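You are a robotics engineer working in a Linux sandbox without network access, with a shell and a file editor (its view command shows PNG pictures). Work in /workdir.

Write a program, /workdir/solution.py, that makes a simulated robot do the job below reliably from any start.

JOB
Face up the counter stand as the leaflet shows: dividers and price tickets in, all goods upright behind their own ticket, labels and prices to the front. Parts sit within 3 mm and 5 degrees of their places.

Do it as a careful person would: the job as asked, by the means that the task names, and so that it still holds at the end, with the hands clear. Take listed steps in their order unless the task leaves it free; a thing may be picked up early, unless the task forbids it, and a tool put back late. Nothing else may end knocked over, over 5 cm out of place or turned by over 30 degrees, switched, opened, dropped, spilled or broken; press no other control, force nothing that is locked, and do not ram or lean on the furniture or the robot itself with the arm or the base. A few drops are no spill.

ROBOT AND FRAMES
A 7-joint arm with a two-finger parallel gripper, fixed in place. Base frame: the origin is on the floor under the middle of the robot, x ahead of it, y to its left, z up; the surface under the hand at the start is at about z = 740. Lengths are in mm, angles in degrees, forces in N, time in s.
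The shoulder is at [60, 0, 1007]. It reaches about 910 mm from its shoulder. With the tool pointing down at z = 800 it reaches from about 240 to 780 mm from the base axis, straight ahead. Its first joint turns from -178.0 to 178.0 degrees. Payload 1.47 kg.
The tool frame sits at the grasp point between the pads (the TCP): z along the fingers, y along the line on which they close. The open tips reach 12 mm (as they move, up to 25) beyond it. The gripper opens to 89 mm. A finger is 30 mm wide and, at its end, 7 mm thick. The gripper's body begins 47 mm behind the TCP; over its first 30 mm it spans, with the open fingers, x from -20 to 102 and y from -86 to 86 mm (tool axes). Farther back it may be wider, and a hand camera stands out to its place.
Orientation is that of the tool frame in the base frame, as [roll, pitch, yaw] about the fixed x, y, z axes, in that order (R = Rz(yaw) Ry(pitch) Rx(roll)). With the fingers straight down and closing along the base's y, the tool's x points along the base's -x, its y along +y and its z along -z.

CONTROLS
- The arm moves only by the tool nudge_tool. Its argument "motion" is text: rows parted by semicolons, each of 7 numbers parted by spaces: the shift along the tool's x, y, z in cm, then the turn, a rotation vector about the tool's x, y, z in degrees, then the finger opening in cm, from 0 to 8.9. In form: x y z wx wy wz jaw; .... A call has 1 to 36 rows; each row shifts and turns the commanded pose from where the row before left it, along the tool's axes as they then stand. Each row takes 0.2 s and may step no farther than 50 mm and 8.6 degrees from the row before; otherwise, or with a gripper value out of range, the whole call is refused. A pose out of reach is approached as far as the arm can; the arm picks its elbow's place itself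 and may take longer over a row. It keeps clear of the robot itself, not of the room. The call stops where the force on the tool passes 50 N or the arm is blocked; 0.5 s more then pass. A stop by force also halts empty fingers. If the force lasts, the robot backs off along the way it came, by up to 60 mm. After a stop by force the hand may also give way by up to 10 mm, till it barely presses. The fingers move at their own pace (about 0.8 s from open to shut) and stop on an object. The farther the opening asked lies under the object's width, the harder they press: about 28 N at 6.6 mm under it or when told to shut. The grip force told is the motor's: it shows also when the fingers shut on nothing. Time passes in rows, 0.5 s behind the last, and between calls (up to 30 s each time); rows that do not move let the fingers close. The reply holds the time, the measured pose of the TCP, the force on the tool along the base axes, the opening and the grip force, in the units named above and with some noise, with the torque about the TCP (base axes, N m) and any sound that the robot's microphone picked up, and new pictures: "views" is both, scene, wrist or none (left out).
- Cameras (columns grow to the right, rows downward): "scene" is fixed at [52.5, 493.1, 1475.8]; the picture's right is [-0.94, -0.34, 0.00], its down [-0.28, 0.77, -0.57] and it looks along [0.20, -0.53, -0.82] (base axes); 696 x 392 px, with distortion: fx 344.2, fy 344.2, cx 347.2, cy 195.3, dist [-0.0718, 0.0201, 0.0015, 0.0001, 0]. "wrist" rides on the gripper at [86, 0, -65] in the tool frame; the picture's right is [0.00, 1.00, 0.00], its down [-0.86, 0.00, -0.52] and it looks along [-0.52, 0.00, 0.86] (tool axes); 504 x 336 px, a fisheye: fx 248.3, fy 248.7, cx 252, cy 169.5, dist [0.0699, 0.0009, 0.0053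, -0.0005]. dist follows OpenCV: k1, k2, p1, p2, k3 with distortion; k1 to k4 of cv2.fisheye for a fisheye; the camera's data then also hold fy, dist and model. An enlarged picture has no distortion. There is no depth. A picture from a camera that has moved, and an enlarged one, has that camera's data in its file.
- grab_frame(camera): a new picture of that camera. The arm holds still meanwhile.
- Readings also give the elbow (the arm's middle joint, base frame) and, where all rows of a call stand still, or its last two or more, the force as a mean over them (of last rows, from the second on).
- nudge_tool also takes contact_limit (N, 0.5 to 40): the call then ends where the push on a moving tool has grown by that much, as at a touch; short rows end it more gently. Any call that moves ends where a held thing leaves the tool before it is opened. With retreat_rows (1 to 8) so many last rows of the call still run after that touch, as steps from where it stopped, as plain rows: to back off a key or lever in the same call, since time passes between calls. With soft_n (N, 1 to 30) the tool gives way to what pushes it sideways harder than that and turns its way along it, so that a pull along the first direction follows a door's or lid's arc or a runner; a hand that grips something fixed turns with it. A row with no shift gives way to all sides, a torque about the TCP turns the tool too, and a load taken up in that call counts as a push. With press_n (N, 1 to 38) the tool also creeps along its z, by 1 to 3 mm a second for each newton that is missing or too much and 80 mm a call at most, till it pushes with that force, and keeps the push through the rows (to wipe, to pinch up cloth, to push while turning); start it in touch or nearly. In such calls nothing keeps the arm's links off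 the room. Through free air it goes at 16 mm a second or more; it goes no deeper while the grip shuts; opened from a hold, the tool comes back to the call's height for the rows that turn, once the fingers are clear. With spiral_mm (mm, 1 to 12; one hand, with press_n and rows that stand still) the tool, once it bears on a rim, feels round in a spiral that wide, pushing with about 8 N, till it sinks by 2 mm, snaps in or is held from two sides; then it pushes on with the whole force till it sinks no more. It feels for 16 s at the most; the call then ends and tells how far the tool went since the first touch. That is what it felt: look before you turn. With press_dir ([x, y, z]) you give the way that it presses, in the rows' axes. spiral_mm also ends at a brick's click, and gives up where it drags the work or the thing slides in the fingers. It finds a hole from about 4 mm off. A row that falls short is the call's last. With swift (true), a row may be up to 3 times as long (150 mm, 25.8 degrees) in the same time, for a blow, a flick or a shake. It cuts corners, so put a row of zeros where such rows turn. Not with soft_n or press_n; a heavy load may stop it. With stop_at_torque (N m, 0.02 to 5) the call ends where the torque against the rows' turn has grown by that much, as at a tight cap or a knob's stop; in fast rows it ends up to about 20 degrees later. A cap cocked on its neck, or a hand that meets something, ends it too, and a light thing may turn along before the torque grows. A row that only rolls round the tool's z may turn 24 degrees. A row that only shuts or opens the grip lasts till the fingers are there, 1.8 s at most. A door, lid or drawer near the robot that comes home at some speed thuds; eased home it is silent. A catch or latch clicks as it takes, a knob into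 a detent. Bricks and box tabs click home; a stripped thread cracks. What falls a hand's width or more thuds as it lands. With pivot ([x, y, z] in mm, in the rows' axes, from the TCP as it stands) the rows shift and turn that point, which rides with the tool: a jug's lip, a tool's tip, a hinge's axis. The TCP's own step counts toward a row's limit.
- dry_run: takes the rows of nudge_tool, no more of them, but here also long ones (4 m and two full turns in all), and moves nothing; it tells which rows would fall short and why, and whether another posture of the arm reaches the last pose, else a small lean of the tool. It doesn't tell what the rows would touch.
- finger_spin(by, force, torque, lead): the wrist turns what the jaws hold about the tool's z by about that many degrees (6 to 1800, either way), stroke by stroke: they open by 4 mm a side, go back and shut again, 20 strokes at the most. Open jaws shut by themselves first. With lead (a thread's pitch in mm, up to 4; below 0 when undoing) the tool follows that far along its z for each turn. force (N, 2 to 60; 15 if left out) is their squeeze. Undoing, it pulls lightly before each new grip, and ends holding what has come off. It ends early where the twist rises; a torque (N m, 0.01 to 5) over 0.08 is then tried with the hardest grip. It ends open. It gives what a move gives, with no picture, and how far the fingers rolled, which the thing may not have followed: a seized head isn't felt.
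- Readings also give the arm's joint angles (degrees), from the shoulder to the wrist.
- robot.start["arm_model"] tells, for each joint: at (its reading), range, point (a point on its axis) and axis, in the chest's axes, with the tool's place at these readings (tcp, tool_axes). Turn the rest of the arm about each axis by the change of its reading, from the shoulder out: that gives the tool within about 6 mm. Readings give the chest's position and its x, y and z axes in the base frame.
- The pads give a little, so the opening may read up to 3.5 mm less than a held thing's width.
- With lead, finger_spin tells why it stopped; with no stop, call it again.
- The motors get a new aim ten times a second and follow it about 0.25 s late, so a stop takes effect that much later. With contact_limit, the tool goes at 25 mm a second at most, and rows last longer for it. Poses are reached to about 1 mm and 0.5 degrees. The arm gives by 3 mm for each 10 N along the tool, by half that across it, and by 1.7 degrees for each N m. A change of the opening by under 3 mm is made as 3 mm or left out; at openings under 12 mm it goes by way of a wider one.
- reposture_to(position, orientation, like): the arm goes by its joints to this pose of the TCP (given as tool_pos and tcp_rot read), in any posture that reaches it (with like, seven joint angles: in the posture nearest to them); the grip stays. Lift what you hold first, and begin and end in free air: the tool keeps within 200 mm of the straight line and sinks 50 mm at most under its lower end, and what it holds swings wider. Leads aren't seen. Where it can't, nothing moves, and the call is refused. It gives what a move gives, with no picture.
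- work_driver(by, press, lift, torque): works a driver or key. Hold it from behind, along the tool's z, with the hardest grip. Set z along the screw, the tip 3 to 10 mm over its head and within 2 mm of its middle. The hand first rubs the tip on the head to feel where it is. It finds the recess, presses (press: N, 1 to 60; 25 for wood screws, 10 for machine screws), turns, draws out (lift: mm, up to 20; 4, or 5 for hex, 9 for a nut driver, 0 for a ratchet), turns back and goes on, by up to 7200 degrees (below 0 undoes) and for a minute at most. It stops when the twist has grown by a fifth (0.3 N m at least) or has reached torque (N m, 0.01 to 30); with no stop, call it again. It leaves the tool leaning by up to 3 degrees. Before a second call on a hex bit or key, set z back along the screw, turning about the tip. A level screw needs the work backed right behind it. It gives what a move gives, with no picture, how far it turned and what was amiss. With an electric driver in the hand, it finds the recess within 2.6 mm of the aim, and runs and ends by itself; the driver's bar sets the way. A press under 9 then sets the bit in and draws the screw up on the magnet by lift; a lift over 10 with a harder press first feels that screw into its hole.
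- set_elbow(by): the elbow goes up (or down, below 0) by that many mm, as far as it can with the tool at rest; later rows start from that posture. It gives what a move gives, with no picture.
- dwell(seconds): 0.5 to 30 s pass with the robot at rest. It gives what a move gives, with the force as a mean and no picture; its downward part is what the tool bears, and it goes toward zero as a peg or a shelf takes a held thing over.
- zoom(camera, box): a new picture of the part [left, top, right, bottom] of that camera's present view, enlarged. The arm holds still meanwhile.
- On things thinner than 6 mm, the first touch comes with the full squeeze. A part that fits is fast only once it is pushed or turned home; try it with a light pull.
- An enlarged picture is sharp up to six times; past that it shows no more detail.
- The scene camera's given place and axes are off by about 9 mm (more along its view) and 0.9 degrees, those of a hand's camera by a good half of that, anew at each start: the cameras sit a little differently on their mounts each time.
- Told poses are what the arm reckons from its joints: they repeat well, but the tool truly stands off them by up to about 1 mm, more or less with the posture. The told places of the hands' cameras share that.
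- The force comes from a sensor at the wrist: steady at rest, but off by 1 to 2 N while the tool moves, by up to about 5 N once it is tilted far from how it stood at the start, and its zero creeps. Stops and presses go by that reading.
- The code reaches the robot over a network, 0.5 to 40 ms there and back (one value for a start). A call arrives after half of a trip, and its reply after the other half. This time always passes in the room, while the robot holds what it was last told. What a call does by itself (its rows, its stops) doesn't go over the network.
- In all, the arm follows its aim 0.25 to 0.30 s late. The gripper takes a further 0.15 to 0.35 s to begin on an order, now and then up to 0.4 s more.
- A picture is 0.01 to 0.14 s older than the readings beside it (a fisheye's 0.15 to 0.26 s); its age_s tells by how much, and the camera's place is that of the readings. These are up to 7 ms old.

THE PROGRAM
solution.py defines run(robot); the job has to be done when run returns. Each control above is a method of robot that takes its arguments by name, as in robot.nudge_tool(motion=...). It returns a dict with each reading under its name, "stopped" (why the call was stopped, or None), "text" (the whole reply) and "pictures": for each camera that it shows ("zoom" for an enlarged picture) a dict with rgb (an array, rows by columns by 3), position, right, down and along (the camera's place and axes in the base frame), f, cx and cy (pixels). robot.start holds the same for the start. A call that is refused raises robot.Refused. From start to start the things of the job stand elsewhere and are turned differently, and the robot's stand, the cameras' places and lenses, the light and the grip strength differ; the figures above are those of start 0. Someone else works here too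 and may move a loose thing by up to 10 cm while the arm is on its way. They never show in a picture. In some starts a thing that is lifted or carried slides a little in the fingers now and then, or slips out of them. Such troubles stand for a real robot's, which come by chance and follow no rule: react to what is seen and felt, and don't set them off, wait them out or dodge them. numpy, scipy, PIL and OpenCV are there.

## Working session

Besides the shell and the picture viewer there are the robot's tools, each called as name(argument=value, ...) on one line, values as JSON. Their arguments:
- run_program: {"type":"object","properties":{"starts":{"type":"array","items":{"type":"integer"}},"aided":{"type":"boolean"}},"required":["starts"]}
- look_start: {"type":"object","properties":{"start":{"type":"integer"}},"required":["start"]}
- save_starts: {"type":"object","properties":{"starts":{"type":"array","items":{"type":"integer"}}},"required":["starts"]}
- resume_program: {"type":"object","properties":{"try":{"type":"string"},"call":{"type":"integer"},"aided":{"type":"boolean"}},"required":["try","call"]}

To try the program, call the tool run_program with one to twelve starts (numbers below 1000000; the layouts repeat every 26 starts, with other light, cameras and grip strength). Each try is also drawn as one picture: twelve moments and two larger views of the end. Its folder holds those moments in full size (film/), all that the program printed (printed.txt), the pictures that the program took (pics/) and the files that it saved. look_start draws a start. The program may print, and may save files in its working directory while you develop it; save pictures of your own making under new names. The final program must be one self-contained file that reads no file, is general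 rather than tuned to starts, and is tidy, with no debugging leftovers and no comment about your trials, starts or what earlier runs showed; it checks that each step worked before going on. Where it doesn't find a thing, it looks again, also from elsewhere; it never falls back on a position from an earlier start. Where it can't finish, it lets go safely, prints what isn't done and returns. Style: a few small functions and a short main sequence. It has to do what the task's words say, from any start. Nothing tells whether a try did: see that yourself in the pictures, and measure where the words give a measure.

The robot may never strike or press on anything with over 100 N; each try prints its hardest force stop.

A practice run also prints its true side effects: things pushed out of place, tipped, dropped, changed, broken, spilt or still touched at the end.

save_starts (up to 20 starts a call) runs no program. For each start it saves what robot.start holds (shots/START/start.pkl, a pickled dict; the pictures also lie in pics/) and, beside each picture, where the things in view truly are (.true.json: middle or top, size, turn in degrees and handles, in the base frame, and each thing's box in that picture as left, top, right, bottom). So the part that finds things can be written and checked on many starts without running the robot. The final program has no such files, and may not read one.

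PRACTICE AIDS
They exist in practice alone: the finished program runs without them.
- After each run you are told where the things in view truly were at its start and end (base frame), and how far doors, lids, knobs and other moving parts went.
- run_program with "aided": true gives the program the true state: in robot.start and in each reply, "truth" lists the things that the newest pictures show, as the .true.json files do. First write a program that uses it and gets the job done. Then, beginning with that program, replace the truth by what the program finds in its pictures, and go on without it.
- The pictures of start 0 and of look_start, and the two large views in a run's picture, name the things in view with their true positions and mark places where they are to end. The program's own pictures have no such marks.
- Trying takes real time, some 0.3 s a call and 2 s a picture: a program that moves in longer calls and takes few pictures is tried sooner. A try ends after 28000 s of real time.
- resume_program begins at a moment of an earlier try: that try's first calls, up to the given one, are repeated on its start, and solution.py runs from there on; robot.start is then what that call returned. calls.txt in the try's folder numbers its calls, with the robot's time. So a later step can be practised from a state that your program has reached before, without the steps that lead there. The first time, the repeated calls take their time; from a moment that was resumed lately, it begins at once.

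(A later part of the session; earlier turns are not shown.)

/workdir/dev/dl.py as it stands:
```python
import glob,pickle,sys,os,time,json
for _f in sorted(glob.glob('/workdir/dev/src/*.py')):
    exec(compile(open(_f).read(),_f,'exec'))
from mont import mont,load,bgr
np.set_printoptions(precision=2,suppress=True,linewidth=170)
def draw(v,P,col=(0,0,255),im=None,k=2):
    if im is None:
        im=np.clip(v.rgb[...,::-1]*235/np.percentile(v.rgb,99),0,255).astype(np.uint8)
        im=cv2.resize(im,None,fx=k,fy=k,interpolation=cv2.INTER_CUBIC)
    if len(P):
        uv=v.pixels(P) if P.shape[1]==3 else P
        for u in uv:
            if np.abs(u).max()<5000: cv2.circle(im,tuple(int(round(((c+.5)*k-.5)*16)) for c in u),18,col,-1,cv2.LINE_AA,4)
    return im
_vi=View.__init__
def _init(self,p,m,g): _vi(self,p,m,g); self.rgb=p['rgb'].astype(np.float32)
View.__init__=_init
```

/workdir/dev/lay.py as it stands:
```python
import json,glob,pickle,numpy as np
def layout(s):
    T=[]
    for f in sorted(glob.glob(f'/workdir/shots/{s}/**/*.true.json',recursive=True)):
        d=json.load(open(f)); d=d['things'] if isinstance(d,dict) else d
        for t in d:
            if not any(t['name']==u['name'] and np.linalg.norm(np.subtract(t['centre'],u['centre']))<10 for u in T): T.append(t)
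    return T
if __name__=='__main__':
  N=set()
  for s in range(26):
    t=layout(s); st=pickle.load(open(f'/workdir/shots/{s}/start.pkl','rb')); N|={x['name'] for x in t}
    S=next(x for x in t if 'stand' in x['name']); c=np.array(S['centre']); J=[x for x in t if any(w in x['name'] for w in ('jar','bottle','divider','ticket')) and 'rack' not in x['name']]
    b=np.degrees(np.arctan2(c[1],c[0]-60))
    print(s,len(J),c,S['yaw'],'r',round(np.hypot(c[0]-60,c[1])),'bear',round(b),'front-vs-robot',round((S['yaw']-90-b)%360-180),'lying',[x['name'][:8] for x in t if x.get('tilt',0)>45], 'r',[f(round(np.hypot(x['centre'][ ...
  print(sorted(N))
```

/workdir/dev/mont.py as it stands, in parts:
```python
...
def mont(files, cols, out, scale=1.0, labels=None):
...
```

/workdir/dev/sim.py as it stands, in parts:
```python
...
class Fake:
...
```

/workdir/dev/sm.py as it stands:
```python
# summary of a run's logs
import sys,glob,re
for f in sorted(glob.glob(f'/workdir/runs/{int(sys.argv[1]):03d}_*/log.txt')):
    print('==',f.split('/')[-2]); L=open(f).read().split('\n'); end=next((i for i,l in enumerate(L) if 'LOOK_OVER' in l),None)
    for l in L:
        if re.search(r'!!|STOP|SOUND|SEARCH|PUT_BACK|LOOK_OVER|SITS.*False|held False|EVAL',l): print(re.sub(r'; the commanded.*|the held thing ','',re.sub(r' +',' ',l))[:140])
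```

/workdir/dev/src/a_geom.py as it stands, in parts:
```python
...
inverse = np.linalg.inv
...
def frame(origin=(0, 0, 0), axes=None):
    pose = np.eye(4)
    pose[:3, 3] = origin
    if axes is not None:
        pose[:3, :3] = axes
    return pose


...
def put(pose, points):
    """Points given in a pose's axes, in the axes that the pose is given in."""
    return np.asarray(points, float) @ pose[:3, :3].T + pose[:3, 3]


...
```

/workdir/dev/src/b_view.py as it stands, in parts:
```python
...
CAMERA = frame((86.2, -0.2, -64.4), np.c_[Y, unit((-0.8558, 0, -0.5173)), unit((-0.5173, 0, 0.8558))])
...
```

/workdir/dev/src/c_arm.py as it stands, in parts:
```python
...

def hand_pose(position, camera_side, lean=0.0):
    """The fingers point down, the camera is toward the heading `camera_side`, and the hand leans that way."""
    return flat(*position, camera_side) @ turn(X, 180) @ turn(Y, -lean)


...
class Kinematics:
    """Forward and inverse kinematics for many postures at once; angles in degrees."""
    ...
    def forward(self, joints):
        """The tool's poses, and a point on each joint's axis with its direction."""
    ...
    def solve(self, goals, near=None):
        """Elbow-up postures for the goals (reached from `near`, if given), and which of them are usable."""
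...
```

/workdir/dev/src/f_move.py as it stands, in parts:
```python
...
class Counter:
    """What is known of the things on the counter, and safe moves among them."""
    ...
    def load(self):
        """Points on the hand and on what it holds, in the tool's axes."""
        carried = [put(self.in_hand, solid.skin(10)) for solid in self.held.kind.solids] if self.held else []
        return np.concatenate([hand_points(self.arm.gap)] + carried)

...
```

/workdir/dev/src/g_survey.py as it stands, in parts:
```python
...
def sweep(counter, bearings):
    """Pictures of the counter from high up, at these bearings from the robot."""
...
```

run_program(starts=[87,73,86,69], aided=true)

```text
start 87: the program ran to its end; ended at 1332 s after 843 calls; force stops 0; side effects: none; picture: runs/036_start87/film.png
truly, at the start (base frame, mm): counter stand middle [484.0, 528.0, 802.0], turned -37.0 degrees; lane divider middle [267.0, 437.0, 787.0], turned 48.0 degrees; lane divider middle [291.0, 464.0, 787.0], turned 48.0 degrees; lane divider middle [315.0, 491.0, 787.0], turned 48.0 degrees; soy sauce price ticket middle [454.0, 357.0, 764.0], turned -42.0 degrees; small soy sauce bottle middle [156.0, 651.0, 767.0], turned 45.0 degrees; small soy sauce bottle middle [668.0, 279.0, 819.0], turned 125.0 degrees; vinegar price ticket middle [358.0, 362.0, 764.0], turned -42.0 degrees; small vinegar bottle middle [223.0, 725.0, 819.0], turned -120.0 degrees; small vinegar bottle middle [594.0, 212.0, 767.0], turned -135.0 degrees; sugar price ticket middle [413.0, 313.0, 764.0], turned -42.0 degrees; small sugar jar middle [282.0, 665.0, 795.0], turned 15.0 degrees; small sugar jar middle [609.0, 339.0, 795.0], turned 175.0 degrees; salt price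 ticket middle [399.0, 407.0, 764.0], turned -42.0 degrees; small salt jar middle [163.0, 784.0, 795.0], turned 85.0 degrees; small salt jar middle [728.0, 220.0, 795.0], turned -100.0 degrees
truly, at the end (base frame, mm): counter stand middle [484.0, 528.0, 802.0], turned -37.0 degrees; lane divider middle [542.0, 491.0, 794.0], turned -36.0 degrees; lane divider middle [487.0, 532.0, 794.0], turned -37.0 degrees; lane divider middle [433.0, 573.0, 794.0], turned -37.0 degrees; soy sauce price ticket middle [358.0, 530.0, 765.0], turned -36.0 degrees; small soy sauce bottle middle [385.0, 565.0, 827.0], turned -35.0 degrees; small soy sauce bottle middle [427.0, 622.0, 872.0], turned -38.0 degrees; vinegar price ticket middle [412.0, 489.0, 765.0], turned -37.0 degrees; small vinegar bottle middle [481.0, 581.0, 872.0], turned -36.0 degrees; small vinegar bottle middle [439.0, 524.0, 827.0], turned -35.0 degrees; sugar price ticket middle [467.0, 449.0, 765.0], turned -37.0 degrees; small sugar jar middle [494.0, 484.0, 803.0], turned -37.0 degrees; small sugar jar middle [535.0, 540.0, 848.0], turned -35.0 degrees; salt price ticket middle [520.0, 408.0, 765.0], turned -37.0 degrees; small salt jar middle [549.0, 443.0, 803.0], turned -37.0 degrees; small salt jar middle [589.0, 498.0, 848.0], turned -37.0 degrees
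The stand is faced up.
EVAL worst 2.0 mm 1.9 deg;

start 73: the program ran to its end; ended at 3 s after 17 calls; force stops 0; side effects: none; picture: runs/036_start73/film.png
truly, at the start (base frame, mm): counter stand middle [497.0, 541.0, 802.0], turned -44.0 degrees; lane divider middle [271.0, 435.0, 787.0], turned 48.0 degrees; lane divider middle [295.0, 461.0, 787.0], turned 48.0 degrees; lane divider middle [319.0, 488.0, 787.0], turned 48.0 degrees; soy sauce price ticket middle [457.0, 355.0, 764.0], turned -42.0 degrees; small soy sauce bottle middle [156.0, 651.0, 767.0], turned 45.0 degrees; small soy sauce bottle middle [668.0, 279.0, 819.0], turned 125.0 degrees; vinegar price ticket middle [362.0, 360.0, 764.0], turned -42.0 degrees; small vinegar bottle middle [223.0, 725.0, 819.0], turned -120.0 degrees; small vinegar bottle middle [594.0, 212.0, 767.0], turned -135.0 degrees; sugar price ticket middle [417.0, 310.0, 764.0], turned -42.0 degrees; small sugar jar middle [282.0, 665.0, 795.0], turned 15.0 degrees; small sugar jar middle [609.0, 339.0, 795.0], turned 175.0 degrees; salt price ticket middle [402.0, 405.0, 764.0], turned -42.0 degrees; small salt jar middle [163.0, 784.0, 795.0], turned 85.0 degrees; small salt jar middle [724.0, 239.0, 795.0], turned -52.0 degrees
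truly, at the end (base frame, mm): counter stand middle [497.0, 541.0, 802.0], turned -44.0 degrees; lane divider middle [271.0, 435.0, 787.0], turned 48.0 degrees; lane divider middle [295.0, 461.0, 787.0], turned 48.0 degrees; lane divider middle [319.0, 488.0, 787.0], turned 48.0 degrees; soy sauce price ticket middle [457.0, 355.0, 764.0], turned -42.0 degrees; small soy sauce bottle middle [156.0, 651.0, 767.0], turned 45.0 degrees; small soy sauce bottle middle [668.0, 279.0, 819.0], turned 125.0 degrees; vinegar price ticket middle [362.0, 360.0, 764.0], turned -42.0 degrees; small vinegar bottle middle [223.0, 725.0, 819.0], turned -120.0 degrees; small vinegar bottle middle [594.0, 212.0, 767.0], turned -135.0 degrees; sugar price ticket middle [417.0, 310.0, 764.0], turned -42.0 degrees; small sugar jar middle [282.0, 665.0, 795.0], turned 15.0 degrees; small sugar jar middle [609.0, 339.0, 795.0], turned 175.0 degrees; salt price ticket middle [402.0, 405.0, 764.0], turned -42.0 degrees; small salt jar middle [163.0, 784.0, 795.0], turned 85.0 degrees; small salt jar middle [724.0, 239.0, 795.0], turned -52.0 degrees
the robot refused reposture_to: it found no way there; nothing moved
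the robot refused reposture_to: it found no way there; nothing moved
the robot refused reposture_to: it found no way there; nothing moved
the robot refused reposture_to: it found no way there; nothing moved
the robot refused reposture_to: it found no way there; nothing moved
Not done: divider 1, divider 2, divider 3, soy sauce ticket, vinegar ticket, sugar ticket, salt ticket, back sugar jar, back salt jar, back vinegar bottle, back soy sauce bottle, front sugar jar, front salt jar, front vinegar bottle, front soy sauce bottle
EVAL worst 315.0 mm 140.5 deg; divider 1 170.1/92, divider 2 191.1/92, divider 3 231.0/92, soy sauce ticket 221.6/2, vinegar ticket 163.1/2, sugar ticket 163.1/2, salt ticket 116.6/2, back sugar jar 222.0/140, back salt jar 293.2/8, back vinegar bottle 312.2/76, back soy sauce bottle 315.0/90, front sugar jar 191.2/140, front salt jar 273.1/8, front vinegar bottle 292.2/76, front soy sauce bottle 261.8/90

start 86: the program ran to its end; ended at 1357 s after 870 calls; force stops 0; side effects: none; picture: runs/036_start86/film.png
truly, at the start (base frame, mm): counter stand middle [516.0, 193.0, 802.0], turned -85.0 degrees; lane divider middle [299.0, 266.0, 787.0], turned -2.0 degrees; lane divider middle [335.0, 265.0, 787.0], turned -2.0 degrees; lane divider middle [371.0, 264.0, 787.0], turned -2.0 degrees; soy sauce price ticket middle [359.0, 73.0, 764.0], turned -92.0 degrees; small soy sauce bottle middle [370.0, 500.0, 767.0], turned 0.0 degrees; small soy sauce bottle middle [473.0, -143.0, 819.0], turned 68.0 degrees; vinegar price ticket middle [301.0, 148.0, 764.0], turned -92.0 degrees; small vinegar bottle middle [470.0, 505.0, 819.0], turned -165.0 degrees; small vinegar bottle middle [370.0, -120.0, 767.0],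 turned 180.0 degrees; sugar price ticket middle [299.0, 74.0, 764.0], turned -92.0 degrees; small sugar jar middle [470.0, 421.0, 795.0], turned -30.0 degrees; small sugar jar middle [470.0, -41.0, 795.0], turned 130.0 degrees; salt price ticket middle [361.0, 147.0, 764.0], turned -92.0 degrees; small salt jar middle [470.0, 589.0, 795.0], turned 40.0 degrees; small salt jar middle [461.0, -282.0, 791.0], turned -147.0 degrees
truly, at the end (base frame, mm): counter stand middle [517.0, 193.0, 802.0], turned -85.0 degrees; lane divider middle [528.0, 126.0, 794.0], turned -85.0 degrees; lane divider middle [522.0, 193.0, 794.0], turned -85.0 degrees; lane divider middle [516.0, 261.0, 794.0], turned -85.0 degrees; soy sauce price ticket middle [434.0, 287.0, 765.0], turned -85.0 degrees; small soy sauce bottle middle [477.0, 292.0, 827.0], turned -86.0 degrees; small soy sauce bottle middle [548.0, 298.0, 872.0], turned -85.0 degrees; vinegar price ticket middle [440.0, 220.0, 765.0], turned -85.0 degrees; small vinegar bottle middle [555.0, 229.0, 872.0], turned -86.0 degrees; small vinegar bottle middle [484.0, 223.0, 827.0], turned -84.0 degrees; sugar price ticket middle [446.0, 153.0, 765.0], turned -85.0 degrees; small sugar jar middle [490.0, 156.0, 803.0], turned -84.0 degrees; small sugar jar middle [561.0, 162.0, 848.0], turned -85.0 degrees; salt price ticket middle [452.0, 85.0, 765.0], turned -86.0 degrees; small salt jar middle [496.0, 89.0, 803.0], turned -85.0 degrees; small salt jar middle [567.0, 94.0, 848.0], turned -84.0 degrees
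divider 2: the divider slid too far in the fingers
vinegar ticket: the vinegar ticket met something on its way in
salt ticket: the salt ticket met something on its way in
The stand is faced up.
EVAL worst 1.9 mm 1.2 deg;

start 69: the program ran to its end; ended at 1416 s after 856 calls; force stops 0; side effects: none; picture: runs/036_start69/film.png
truly, at the start (base frame, mm): counter stand middle [408.0, 505.0, 802.0], turned -41.0 degrees; lane divider middle [197.0, 431.0, 787.0], turned 45.0 degrees; lane divider middle [223.0, 456.0, 787.0], turned 45.0 degrees; lane divider middle [248.0, 482.0, 787.0], turned 45.0 degrees; soy sauce price ticket middle [380.0, 342.0, 764.0], turned -45.0 degrees; small soy sauce bottle middle [85.0, 651.0, 767.0], turned 45.0 degrees; small soy sauce bottle middle [598.0, 279.0, 819.0], turned 125.0 degrees; vinegar price ticket middle [285.0, 351.0, 764.0], turned -45.0 degrees; small vinegar bottle middle [152.0, 725.0, 819.0], turned -120.0 degrees; small vinegar bottle middle [523.0, 212.0, 767.0], turned -135.0 degrees; sugar price ticket middle [337.0, 299.0, 764.0], turned -45.0 degrees; small sugar jar middle [202.0, 655.0, 795.0], turned 92.0 degrees; small sugar jar middle [538.0, 339.0, 795.0], turned 175.0 degrees; salt price ticket middle [327.0, 394.0, 764.0], turned -45.0 degrees; small salt jar middle [93.0, 784.0, 795.0], turned 85.0 degrees; small salt jar middle [677.0, 237.0, 795.0], turned -138.0 degrees
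truly, at the end (base frame, mm): counter stand middle [408.0, 505.0, 802.0], turned -41.0 degrees; lane divider middle [463.0, 465.0, 794.0], turned -41.0 degrees; lane divider middle [412.0, 509.0, 794.0], turned -41.0 degrees; lane divider middle [361.0, 554.0, 794.0], turned -41.0 degrees; soy sauce price ticket middle [283.0, 516.0, 765.0], turned -41.0 degrees; small soy sauce bottle middle [313.0, 551.0, 827.0], turned -42.0 degrees; small soy sauce bottle middle [359.0, 605.0, 872.0], turned -42.0 degrees; vinegar price ticket middle [334.0, 472.0, 765.0], turned -41.0 degrees; small vinegar bottle middle [411.0, 560.0, 872.0], turned -42.0 degrees; small vinegar bottle middle [365.0, 505.0, 827.0], turned -40.0 degrees; sugar price ticket middle [385.0, 427.0, 765.0], turned -42.0 degrees; small sugar jar middle [415.0, 461.0, 803.0], turned -41.0 degrees; small sugar jar middle [461.0, 513.0, 848.0], turned -41.0 degrees; salt price ticket middle [436.0, 384.0, 765.0], turned -41.0 degrees; small salt jar middle [464.0, 418.0, 803.0], turned -39.0 degrees; small salt jar middle [512.0, 469.0, 848.0], turned -40.0 degrees
front salt jar: the stand is not where it was
The stand is faced up.
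EVAL worst 2.6 mm 2.3 deg; back vinegar bottle 2.3/1, front salt jar 2.6/2
```

```bash
cd /workdir/dev; python sm.py 36; cat ../runs/036_start73/calls.txt | head; python - <<'E'
import pickle
s=pickle.load(open('/workdir/shots/21/start.pkl','rb')); print({k:v for k,v in s.items() if k in('tool_pos','tcp_rot','joint angles','elbow')})
for n in (0,1,2,9,27,30,31,52,53,60,61,62):
    s=pickle.load(open(f'/workdir/shots/{n}/start.pkl','rb')); print(n,s['tool_pos'],s['joint angles'])
E
```

```text
== 036_start69
 989 #604 p126 !! measure_stand the stand is not where it was 0.37
 989 #604 p126 !! leave the stand is not where it was 0.37
 1013 #616 p127 PUT_BACK None
 1025 #623 p128 SEARCH_STAND None
 1388 #838 p167 SITS front salt jar False [-2.7 0.4 0. 0. -0. 2.8]
 1388 #838 p167 LOOK_OVER ['front salt jar']
 1416 #855 p171 LOOK_OVER []
 1416 #855 p171 EVAL worst 2.6 mm 2.3 deg; back vinegar bottle 2.3/1, front salt jar 2.6/2
== 036_start73
 2 #2 p1 !! survey the robot refused reposture_to: it found no way there; nothing moved 
 2 #2 p1 !! survey the robot refused reposture_to: it found no way there; nothing moved 
 2 #2 p1 !! survey the robot refused reposture_to: it found no way there; nothing moved 
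 2 #2 p1 !! survey the robot refused reposture_to: it found no way there; nothing moved 
 2 #2 p1 !! survey the robot refused reposture_to: it found no way there; nothing moved 
 2 #2 p1 EVAL worst 315.0 mm 140.5 deg; divider 1 170.1/92, divider 2 191.1/92, divider 3 231.0/92, soy sauce ticket 221.6/2, vinegar ticket
== 036_start86
 186 #111 p26 PUT_BACK None
 186 #111 p26 !! take the divider slid too far in the fingers 
 390 #255 p58 !! leave the vinegar ticket met something on its way in 
 522 #343 p77 !! leave the salt ticket met something on its way in 
 1076 #692 p147 SITS front vinegar bottle False [ 2.2 -0.3 0. 0. -0. 1.1]
 1129 #725 p154 SITS front vinegar bottle False [ 1.9 -1.2 0. 0. -0. 1.5]
 1181 #758 p161 SITS front vinegar bottle False [ 2.4 -0.3 0.1 0. -0. 0.9]
 1357 #870 p184 LOOK_OVER []
 1357 #870 p184 EVAL worst 1.9 mm 1.2 deg; 
== 036_start87
 1332 #842 p169 LOOK_OVER []
 1332 #842 p169 EVAL worst 2.0 mm 1.9 deg; 
1 1.3 s reposture_to
2 2.2 s reposture_to
{'tool_pos': [187.7, 381.7, 1068.4], 'tcp_rot': [-180.0, 0.0, 180.0], 'joint angles': [71.4, -14.9, 0.1, 115.7, 0.0, 79.1, -108.5], 'elbow': [51.9, -23.0, 1304.1]}
0 [405.4, 28.3, 1079.7] [78.9, -48.2, -47.4, 120.4, -33.5, 95.6, -140.8]
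1 [277.0, 420.7, 1012.1] [60.6, -0.8, 2.1, 110.4, -0.1, 70.3, -117.2]
2 [391.4, 8.0, 1049.1] [82.2, -59.8, -48.8, 126.5, -41.1, 99.2, -135.5]
9 [213.9, 350.5, 1011.4] [67.4, -18.2, -1.0, 128.1, -0.3, 70.1, -113.4]
27 [153.4, 343.3, 1029.2] [74.0, -23.8, 0.6, 129.9, 0.2, 74.0, -105.4]
30 [388.2, -52.9, 1071.3] [63.8, -51.1, -45.8, 123.8, -34.1, 95.9, -153.1]
31 [380.1, 327.0, 1082.9] [45.2, -4.1, 0.4, 102.5, 0.1, 81.6, -134.4]
52 [400.5, -154.1, 1084.7] [-37.4, -20.6, 10.6, 117.7, 3.7, 82.6, 152.0]
53 [370.3, 277.9, 1093.8] [39.9, -11.9, 1.8, 108.7, 0.4, 83.2, -138.5]
60 [368.2, 132.8, 1051.5] [66.6, -34.8, -32.5, 128.8, -18.1, 82.0, -138.5]
61 [304.4, 365.0, 1054.5] [55.3, -7.8, 0.8, 111.1, 0.0, 76.8, -123.9]
62 [198.0, 397.7, 1080.3] [69.2, -11.2, 1.5, 110.3, 0.3, 81.0, -109.4]
```

save_starts(starts=[73])

```text
shots/73: start.pkl, pics/000_scene.true.json, pics/000_wrist.true.json
```

```bash
cd /workdir/dev; export OMP_NUM_THREADS=1 OPENBLAS_NUM_THREADS=1; cat > t_s73.py <<'E'
from sim import *
r=Fake(73); c=Counter(r); print(r.start['tool_pos'],r.start['tcp_rot'],r.start['joint angles'],r.start['elbow'])
f=r.reposture_to
def g(like,**k): print(np.array(like),np.array(k['position']),put(r.k.forward(np.array([like]))[0][0],CAMERA[:3,3])); return f(like)
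r.reposture_to=g
sweep(c,(-15,))
E
python t_s73.py; python - <<'E'
import pickle,glob
for f in sorted(glob.glob('/workdir/shots/*/start.pkl'),key=lambda f:int(f.split('/')[-2])):
    s=pickle.load(open(f,'rb')); print(f.split('/')[-2],s['tool_pos'],s['joint angles'])
E
```

```text
[368.8, -49.7, 1105.4] [179.9, 0.0, 179.9] [-106.4, -70.6, 41.4, 117.3, 45.3, 118.5, 115.6] [168.1, 243.0, 1141.0]
[-60.68 -67.79  20.71 142.14  22.6   74.75  57.83] [ 316.66 -116.64 1134.14] [ 266.8  -175.71 1209.  ]
[-14.97 -64.98   0.02 166.98  -0.09  31.01   0.07] [ 388.31  -88.   1070.  ] [ 399.66  -90.83 1176.96]
0 [405.4, 28.3, 1079.7] [78.9, -48.2, -47.4, 120.4, -33.5, 95.6, -140.8]
1 [277.0, 420.7, 1012.1] [60.6, -0.8, 2.1, 110.4, -0.1, 70.3, -117.2]
2 [391.4, 8.0, 1049.1] [82.2, -59.8, -48.8, 126.5, -41.1, 99.2, -135.5]
3 [219.4, 366.3, 1088.7] [64.6, -15.2, 1.6, 112.7, 0.4, 82.5, -113.9]
4 [344.0, -192.3, 1104.8] [-35.5, -25.6, 1.0, 118.9, 0.4, 86.7, 145.3]
5 [91.6, 454.0, 1051.0] [84.7, -4.8, 1.2, 108.4, 0.2, 76.3, -94.0]
6 [298.8, 309.3, 1018.0] [51.7, -16.8, 0.5, 125.7, 0.2, 71.0, -127.8]
7 [381.5, 128.4, 1109.6] [58.5, -28.9, -26.7, 117.2, -12.6, 89.1, -145.0]
8 [422.2, 163.5, 1038.7] [85.2, -27.0, -50.0, 120.5, -20.7, 78.5, -137.2]
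9 [213.9, 350.5, 1011.4] [67.4, -18.2, -1.0, 128.1, -0.3, 70.1, -113.4]
10 [441.0, 211.7, 1091.6] [40.8, -8.4, -10.7, 105.4, -1.7, 82.7, -149.6]
11 [369.9, 77.8, 1093.8] [73.9, -43.9, -38.2, 122.6, -25.6, 94.2, -137.5]
12 [391.5, 8.7, 1108.1] [84.1, -55.6, -45.0, 116.6, -37.3, 105.4, -136.8]
13 [461.8, 30.8, 1105.8] [98.6, -50.0, -57.1, 105.4, -41.4, 103.4, -137.7]
14 [154.4, 417.4, 1048.2] [76.5, -10.0, 0.7, 114.3, 0.1, 75.7, -102.9]
15 [239.2, 338.1, 1001.6] [58.1, -18.0, 3.6, 129.4, 1.1, 68.6, -118.9]
16 [179.0, 463.5, 1005.8] [73.9, 0.4, 1.7, 110.1, 0.0, 69.5, -104.4]
17 [426.8, 179.5, 1024.2] [72.6, -18.5, -40.8, 121.4, -12.6, 73.1, -143.1]
18 [357.0, 39.6, 1093.7] [76.9, -53.7, -39.3, 124.3, -31.3, 100.5, -135.2]
19 [439.2, 304.5, 1050.0] [36.4, 1.3, 2.4, 101.8, 0.0, 76.9, -141.2]
20 [268.8, -265.3, 1031.7] [-51.8, -27.6, 0.0, 132.4, 0.0, 75.2, 128.2]
21 [187.7, 381.7, 1068.4] [71.4, -14.9, 0.1, 115.7, 0.0, 79.1, -108.5]
22 [371.0, 45.7, 1073.6] [81.1, -54.9, -43.2, 125.9, -34.7, 98.4, -133.0]
23 [387.6, 33.0, 1078.3] [79.1, -51.7, -44.9, 123.1, -34.0, 97.2, -137.6]
24 [463.1, 60.8, 1060.3] [87.7, -36.5, -59.3, 114.2, -30.6, 87.0, -144.2]
25 [437.7, -99.6, 1055.6] [-33.4, -18.0, 15.9, 119.9, 4.9, 77.6, 160.6]
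27 [153.4, 343.3, 1029.2] [74.0, -23.8, 0.6, 129.9, 0.2, 74.0, -105.4]
30 [388.2, -52.9, 1071.3] [63.8, -51.1, -45.8, 123.8, -34.1, 95.9, -153.1]
31 [380.1, 327.0, 1082.9] [45.2, -4.1, 0.4, 102.5, 0.1, 81.6, -134.4]
52 [400.5, -154.1, 1084.7] [-37.4, -20.6, 10.6, 117.7, 3.7, 82.6, 152.0]
53 [370.3, 277.9, 1093.8] [39.9, -11.9, 1.8, 108.7, 0.4, 83.2, -138.5]
60 [368.2, 132.8, 1051.5] [66.6, -34.8, -32.5, 128.8, -18.1, 82.0, -138.5]
61 [304.4, 365.0, 1054.5] [55.3, -7.8, 0.8, 111.1, 0.0, 76.8, -123.9]
62 [198.0, 397.7, 1080.3] [69.2, -11.2, 1.5, 110.3, 0.3, 81.0, -109.4]
73 [368.8, -49.7, 1105.4] [-106.4, -70.6, 41.4, 117.3, 45.3, 118.5, 115.6]
```

View /workdir/runs/036_start73/film.png

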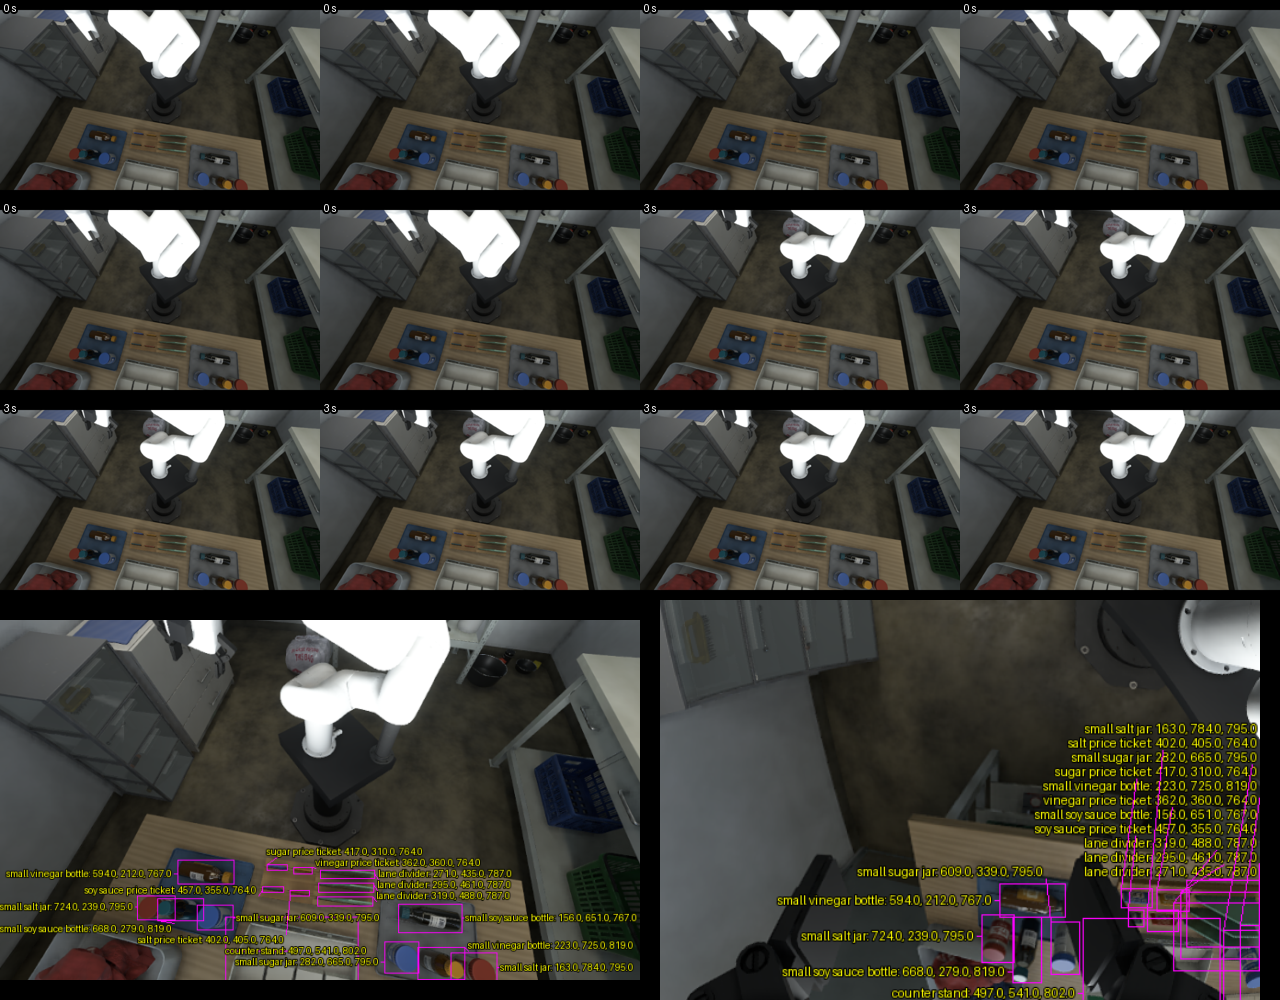

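```bash
cd /workdir/dev; export OMP_NUM_THREADS=1 OPENBLAS_NUM_THREADS=1; cat > t_mast.py <<'E'
from dl import *
ims=[];lab=[]
for f in sorted(glob.glob('/workdir/shots/*/start.pkl'),key=lambda f:int(f.split('/')[-2])):
    p=pickle.load(open(f,'rb'))['pictures']['scene']
    x,y=np.meshgrid(np.arange(300,-400,-2.5),np.arange(350,-350,-2.5),indexing='ij'); P=np.stack([x,y,0*x+740],-1).reshape(-1,3)
    l=(P-p['position'])@np.c_[p['right'],p['down'],p['along']]
    K=np.array([[p['f'],0,p['cx']],[0,p.get('fy',p['f']),p['cy']],[0,0,1]])
    uv=cv2.projectPoints(l,np.zeros(3),np.zeros(3),K,np.array(p.get('dist',[0]*5),float))[0].reshape(x.shape+(2,)).astype(np.float32)
    uv[(np.abs(l[:,:2]).max(1)>1.4*l[:,2]).reshape(x.shape)]=-99
    im=cv2.remap(p['rgb'][...,::-1].copy(),uv,None,cv2.INTER_LINEAR)
    if im[170,100].sum()==0 and im[170,180].sum()==0: continue
    im=np.clip(255*(im/255.)**0.6,0,255).astype(np.uint8)
    for a in range(-300,301,100):
        for b in range(-300,301,100): cv2.circle(im,(int((350-b)/2.5),int((300-a)/2.5)),1 if a or b else 3,(0,255,255),-1)
    ims.append(im); lab.append(f.split('/')[-2]+str(np.round(p['position']).astype(int)))
print(len(ims)); mont(ims[:15],5,'/workdir/dev/a.png',1.2,lab[:15])
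E
python t_mast.py
```

```text
26
```

View /workdir/dev/a.png

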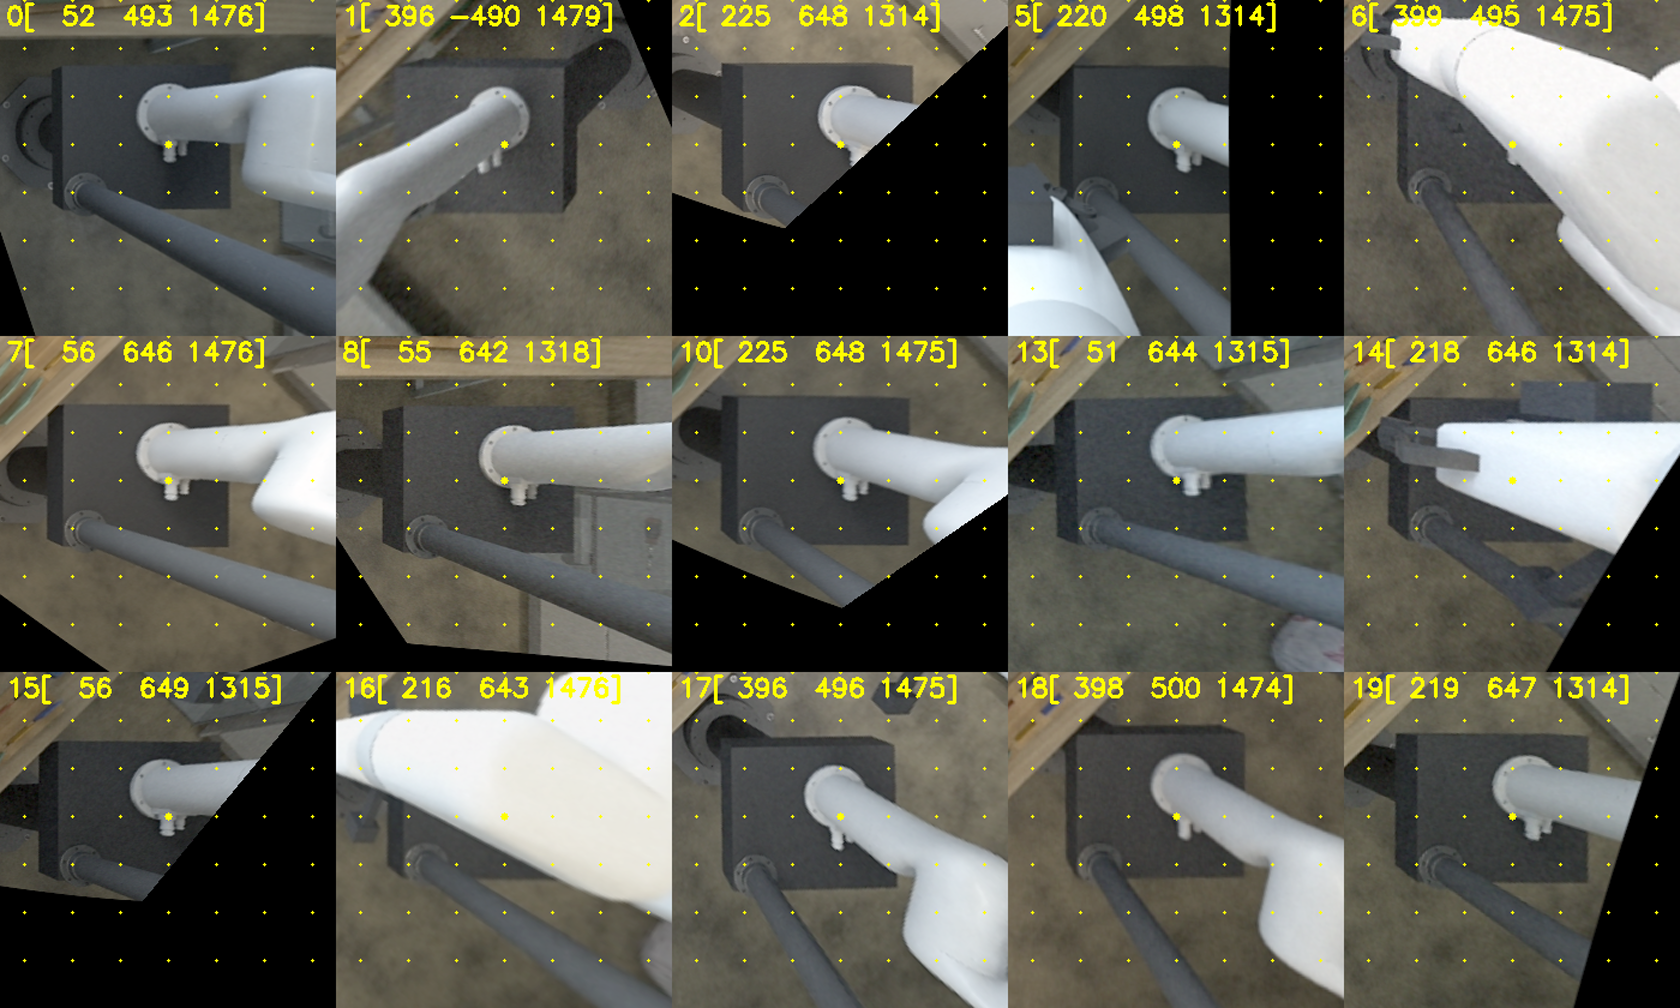

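```bash
cd /workdir/dev; export OMP_NUM_THREADS=1 OPENBLAS_NUM_THREADS=1; cat > t_mast2.py <<'E'
from dl import *
k=Kinematics(pickle.load(open('/workdir/shots/0/start.pkl','rb')))
for f in sorted(glob.glob('/workdir/runs/03[026]*/log.pkl')):
    run,start=map(int,f.split('/')[-2].split('_start')); L=load(run,start)
    cam=next(p['position'] for p in L if p['cam']=='scene'); best=(999,); bb=(999,)
    for i,p in enumerate(L):
        if p['cam']=='scene': continue
        tool=frame(p['position'],np.c_[p['right'],p['down'],p['along']])@inverse(CAMERA) if p['cam']=='wrist' else None
        if 'calls' in p: tool=p['calls'][0]['tool']
        if tool is None: continue
        j,ok=k.solve(tool); P=k.forward(j)[1][0]; pts=np.concatenate([np.linspace(a,b,8) for a,b in zip(P[1:],np.r_[P[2:],tool[None,:3,3]])])
        d=np.linalg.norm(pts-cam,axis=1).min(); best=min(best,(d,i))
        boom=np.linspace((-100,180,cam[2]),cam,30); bb=min(bb,(np.linalg.norm(pts[:,None]-boom,axis=2).min(),i))
    print(run,start,np.round(cam),np.round(best),np.round(bb))
E
python t_mast2.py; ls ../runs/036_start87/film | head -20
```

```text
30 30 [ 228.  499. 1316.] [158. 134.] [102.   1.]
30 31 [  52.  648. 1314.] [169.  22.] [110.  87.]
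30 32 [ 218.  645. 1315.] [148.  87.] [108. 114.]
30 33 [ 223.  647. 1314.] [159.  86.] [91.  1.]
32 52 [ 398.  494. 1475.] [271.  98.] [241.   1.]
32 53 [  52.  645. 1315.] [134. 246.] [109. 246.]
32 55 [ 398.  496. 1474.] [208.  92.] [155.   1.]
32 60 [  56.  494. 1317.] [288. 134.] [191.   2.]
32 61 [ 218.  646. 1474.] [253. 428.] [249. 428.]
32 62 [ 224.  649. 1314.] [133. 153.] [105. 153.]
36 69 [ 220.  644. 1475.] [254. 102.] [245. 102.]
36 73 [ 397.  495. 1475.] [530.   1.] [227.   1.]
36 86 [  54.  644. 1476.] [438. 169.] [250.  63.]
36 87 [ 225.  650. 1475.] [272. 164.] [259. 164.]
00_0s.png
01_36s.png
02_99s.png
03_169s.png
04_235s.png
05_326s.png
06_452s.png
07_628s.png
08_817s.png
09_1009s.png
10_1181s.png
11_1332s.png
```

```bash
cd /workdir/runs; grep -A32 "PLAN front salt jar" 036_start69/log.txt | cut -c1-200 | sed -n '1,34p'; grep -A50 "PLAN front vinegar bottle direct" 036_start86/log.txt | cut -c1-200 | sed -n '1,44p'
```

```text
   885 #547  p115  PLAN front salt jar stage lean 22 side 0 tipz 72
   899 #554  p116    measure salt jar True 0.78 0.77 faced err [-0.1  1.4 -0.3] yaw 0.6 tilt 0.0/0
   904 #556  p116    lower 0.0 off [ 0.4 -0.5  0.4] [-0.1  0.1 -0.1] F [ 0.4 -0.1  1.1] 
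   907 #558  p117    held 0.74 gap 50.8 slid [-0.2 -0.9  0.1 -0.1  0.  -0.7] err [ 0.5  1.3 -0.3] yaw 1.3 tilt 0.1/0
   910 #561  p118    held 0.77 gap 50.8 slid [-0.1 -1.  -0.2  0.2  0.  -0.7] err [ 0.3  1.8 -0.2] yaw 1.4 tilt 0.1/0
   924 #567  p119    held 0.77 gap 50.8 slid [-0.1 -0.9  0.4 -0.3  0.2 -0.1] err [ 0.8  0.7 -0.8] yaw 0.2 tilt 0.3/0
   928 #569  p119    lower 0.0 off [-0.4  0.2 -0.5] [-0.2  0.1 -0.4] F [ 0.  -0.4 -0.4] 
   928 #570  p120    held 0.78 gap 50.8 slid [-0.  -0.7  0.5  0.   0.2 -1.3] err [ 1.1  0.2 -0.1] yaw 1.5 tilt 0.5/0
   931 #572  p120    lower 0.0 off [ 0.3  0.5 -2.4] [-0.1  0.1 -0.2] F [-0.3 -0.3  4.1] 
   946 #581  p121    measure salt jar True 0.78  err [ 0.4  1.  -1. ] yaw 2.0 tilt 0.0/0
   946 #581  p121    measure salt jar True 0.80 faced err [ 0.3  0.7 -0.7] yaw 0.5 tilt 0.0/0
   946 #581  p121  PLAN front salt jar direct lean 11 side 135 tipz 72
   958 #588  p122    measure salt jar True 0.81 0.76 faced err [ 0.3  0.6 -0.6] yaw 0.3 tilt 0.0/0
   963 #590  p122    lower 0.0 off [-0.5 -0.2  0.4] [ 0.   0.2 -0.1] F [-0.1 -0.3  0. ] 
   966 #592  p123    held 0.76 gap 50.0 slid [ 0.7 -0.2 -0.1 -0.3  0.   0.1] err [ 0.3 -0.1 -0.6] yaw 0.2 tilt 0.4/0
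   969 #595  p124    held 0.77 gap 50.0 slid [ 0.7 -0.   0.  -0.1  0.2  0.6] err [-0.2  0.6 -0.1] yaw -0.3 tilt 0.4/0
   982 #601  p125    held 0.69 gap 50.0 slid [ 0.7 -1.1 -0.3 -0.3  0.1 -0.6] err [-0.7 -0.4 -0.5] yaw 0.9 tilt 0.4/0
   982 #601  p125    stand 0.54 err [-2.8 -0.5  0.3] yaw 0.0 tilt 0.1/0
   989 #603  p125    lower 0.0 off [ 0.2  0.1 -0.2] [ 0.1  0.  -0.2] F [ 0.1 -0.1 -0.5] 
   989 #604  p126    held 0.69 gap 50.0 slid [ 0.9 -1.4 -0.1 -1.2  0.1  1.4] err [-0.2 -0.1 -0.2] yaw -1.9 tilt 0.3/1
   989 #604  p126  !! measure_stand the stand is not where it was 0.37
   989 #604  p126  !! leave the stand is not where it was 0.37
   992 #606  p127    held 0.75 gap 50.0 slid [ 0.8 -1.5 -0.4 -0.6  0.2 -0.1] err [-1.6 -0.4 -0.5] yaw -0.3 tilt 0.5/1
  1008 #613  p127    lower 0.0 off [ 0.  -0.4 -3. ] [-0.5  0.1 -0.1] F [-1.3 -1.   4.9] 
  1013 #616  p127  PUT_BACK None
  1025 #623  p128    stand 0.81 err [-0.3 -0.6  0.3] yaw -0.1 tilt 0.1/0
  1025 #623  p128  SEARCH_STAND None
  1032 #628  p129    measure salt jar True 0.81 0.76 0.80  err [ 0.7 -0.1 -1. ] yaw 0.3 tilt 0.0/0
  1032 #628  p129    measure salt jar True 0.81 0.81 0.80 faced err [ 0.6 -0.3 -0.8] yaw -0.1 tilt 0.0/0
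  1032 #628  p129  PLAN front salt jar direct lean 11 side 135 tipz 72
  1046 #635  p130    measure salt jar True 0.81 0.91 0.91 0.74 0.72 0.73 faced err [ 0.4 -0.4 -0.5] yaw 0.2 tilt 0.0/0
  1051 #637  p130    lower 0.0 off [ 0.3 -0.2 -0.5] [-0.   0.1  0.2] F [-0.2 -0.1  0.3] 
  1053 #639  p131    held 0.76 gap 50.0 slid [ 0.2 -0.2  0.9 -0.6  0.5  1.1] err [-0.2  0.3 -0.5] yaw -1.0 tilt 0.4/0
  1056 #642  p132    held 0.78 gap 50.0 slid [ 0.4 -0.3  0.7 -0.4  0.6  1. ] err [-0.2  0.1 -0.3] yaw -0.7 tilt 0.4/0
  1018 #657  p140  PLAN front vinegar bottle direct lean 0 side 60 tipz 120
  1030 #664  p141    measure vinegar bottle True 0.90 0.77 faced err [-0.3 -0.5 -0.7] yaw -0.1 tilt 0.0/0
  1035 #666  p141    lower 0.0 off [ 0.7 -0.1  0.4] [-0.1  0.  -0.1] F [ 0.4  0.1 -0.9] 
  1037 #668  p142    held 0.87 gap 29.5 slid [-0.2 -0.3 -0.4  0.  -0.1  0.7] err [-0.4 -0.  -0.6] yaw -0.7 tilt 0.1/0
  1040 #671  p143    held 0.93 gap 29.5 slid [ 0.  -0.4 -0.6  0.  -0.1  0.8] err [-0.1 -0.4 -0.7] yaw -0.8 tilt 0.2/0
  1051 #676  p144    held 0.91 gap 29.5 slid [ 0.3 -0.4 -0.6  0.4 -0.3  2. ] err [-1.1  0.7 -0.2] yaw -1.6 tilt 0.6/0
  1051 #676  p144    stand 0.96 err [-0.8 -0.2  0.2] yaw 0.5 tilt 0.1/0
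  1058 #678  p144    lower 0.0 off [ 1.   0.1 -0.3] [-0.1  0.1 -0.1] F [ 0.6  0.2 -3.6] 
  1058 #679  p145    held 0.77 gap 29.5 slid [ 0.3 -0.6 -1.   0.2 -0.5  2. ] err [-1.4  0.6  0.4] yaw -1.4 tilt 0.3/1
  1058 #679  p145    stand 0.97 err [ 1.5 -0.3  0.2] yaw 0.4 tilt 0.1/0
  1062 #681  p145    lower 0.0 off [ 0.2 -0.2 -3.2] [0.2 0.1 0.3] F [ 0.6 -0.3  2.2] 
  1076 #691  p146    stand 0.80 err [-0.  -0.9  0.2] yaw 0.6 tilt 0.1/0
  1076 #692  p147    measure vinegar bottle True 0.68  err [-0.8 -0.8 -0.4] yaw -0.4 tilt 0.1/0
  1076 #692  p147    measure vinegar bottle True 0.80 faced err [-0.7 -0.1 -0.4] yaw 0.7 tilt 0.1/0
  1076 #692  p147  SITS front vinegar bottle False [ 2.2 -0.3  0.   0.  -0.   1.1]
  1076 #692  p147  PLAN front vinegar bottle direct lean 0 side 60 tipz 120
  1090 #700  p148    measure vinegar bottle True 0.63 0.62 faced err [-0.9  0.2 -0.5] yaw 2.1 tilt 0.1/0
  1095 #702  p148    lower 0.0 off [-0.2  0.   0.3] [ 0.   0.  -0.1] F [ 0.7  0.1 -0.5] 
  1098 #704  p149    held 0.77 gap 29.5 slid [ 0.7 -0.6 -0.4  0.1 -0.2 -0.4] err [-0.4  0.6 -0.3] yaw 2.6 tilt 0.2/0
  1102 #707  p150    held 0.86 gap 29.5 slid [ 1.2 -0.6 -0.4 -0.1 -0.4  3.1] err [-1.2  0.7 -0. ] yaw -0.9 tilt 0.5/0
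  1104 #709  p151    held 0.88 gap 29.5 slid [ 1.4 -0.7 -0.5  0.1 -0.5  3.6] err [-1.1  0.1 -0.3] yaw -1.9 tilt 0.6/0
  1104 #709  p151    stand 0.96 err [-0.2 -0.1  0.2] yaw 0.6 tilt 0.1/0
  1111 #711  p151    lower 0.0 off [0.5 1.1 0.1] [ 0.1 -0.2  0.1] F [ 0.7 -0.2 -3.7] 
  1111 #712  p152    held 0.74 gap 29.5 slid [ 1.3 -0.8 -1.   0.1 -0.6  3.2] err [-1.4  0.5  0.1] yaw -1.1 tilt 0.4/0
  1111 #712  p152    stand 0.88 err [ 1.4 -0.3  0.2] yaw 0.5 tilt 0.1/0
  1115 #714  p152    lower 0.0 off [ 0.3 -0.2 -3.5] [-0.1 -0.   0. ] F [ 0.4 -0.7  2.1] 
  1129 #724  p153    stand 0.78 err [-0.1 -1.   0.2] yaw 0.5 tilt 0.1/0
  1129 #725  p154    measure vinegar bottle True 0.77  err [-0.4 -1.9 -0.4] yaw -1.5 tilt 0.1/0
  1129 #725  p154    measure vinegar bottle True 0.79 faced err [-0.2 -1.2 -0.4] yaw -0.1 tilt 0.1/0
  1129 #725  p154  SITS front vinegar bottle False [ 1.9 -1.2  0.   0.  -0.   1.5]
  1129 #725  p154  PLAN front vinegar bottle direct lean 0 side 60 tipz 120
  1143 #733  p155    measure vinegar bottle True 0.65 0.57 faced err [-0.2 -1.  -0.5] yaw 0.5 tilt 0.1/0
  1148 #735  p155    lower 0.0 off [ 0.1  0.6 -0.7] [ 0.1 -0.2 -0. ] F [ 0.9 -0.3 -0.7] 
  1150 #737  p156    held 0.74 gap 29.5 slid [ 0.6 -0.7  0.7  0.1 -0.1  1.1] err [-0.5 -0.2 -0.4] yaw -0.6 tilt 0.3/0
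  1154 #740  p157    held 0.91 gap 29.5 slid [ 0.9 -0.8  0.  -0.  -0.3  1.8] err [-0.9  0.1 -0.1] yaw -1.3 tilt 0.5/0
  1156 #742  p158    held 0.90 gap 29.5 slid [ 1.1 -0.7  0.5  0.1 -0.4  2.3] err [-0.8  0.3  0.2] yaw -1.9 tilt 0.2/0
  1156 #742  p158    stand 0.96 err [-0.4 -0.1  0.2] yaw 0.5 tilt 0.1/0
  1164 #744  p158    lower 0.0 off [ 0.8 -0.3  0.4] [ 0.3  0.  -0.1] F [ 0.5 -0.4 -3.5] 
  1164 #745  p159    held 0.77 gap 29.5 slid [ 1.  -0.7  0.2  0.1 -0.5  2.1] err [-0.7  0.9  0.4] yaw -1.2 tilt 0.3/1
  1164 #745  p159    stand 0.96 err [ 1.4 -0.4  0.2] yaw 0.4 tilt 0.1/0
  1167 #747  p159    lower 0.0 off [ 0.6 -0.3 -3.1] [-0.  -0.   0.2] F [ 0.2 -0.9  2.2] 
  1181 #757  p160    stand 0.83 err [-0.1 -0.7  0.2] yaw 0.6 tilt 0.1/0
  1181 #758  p161    measure vinegar bottle True 0.68  err [-0.7 -1.6 -0.4] yaw -0.4 tilt 0.1/0
  1181 #758  p161    measure vinegar bottle True 0.79 faced err [-0.8 -0.8 -0.3] yaw 0.5 tilt 0.1/0
```

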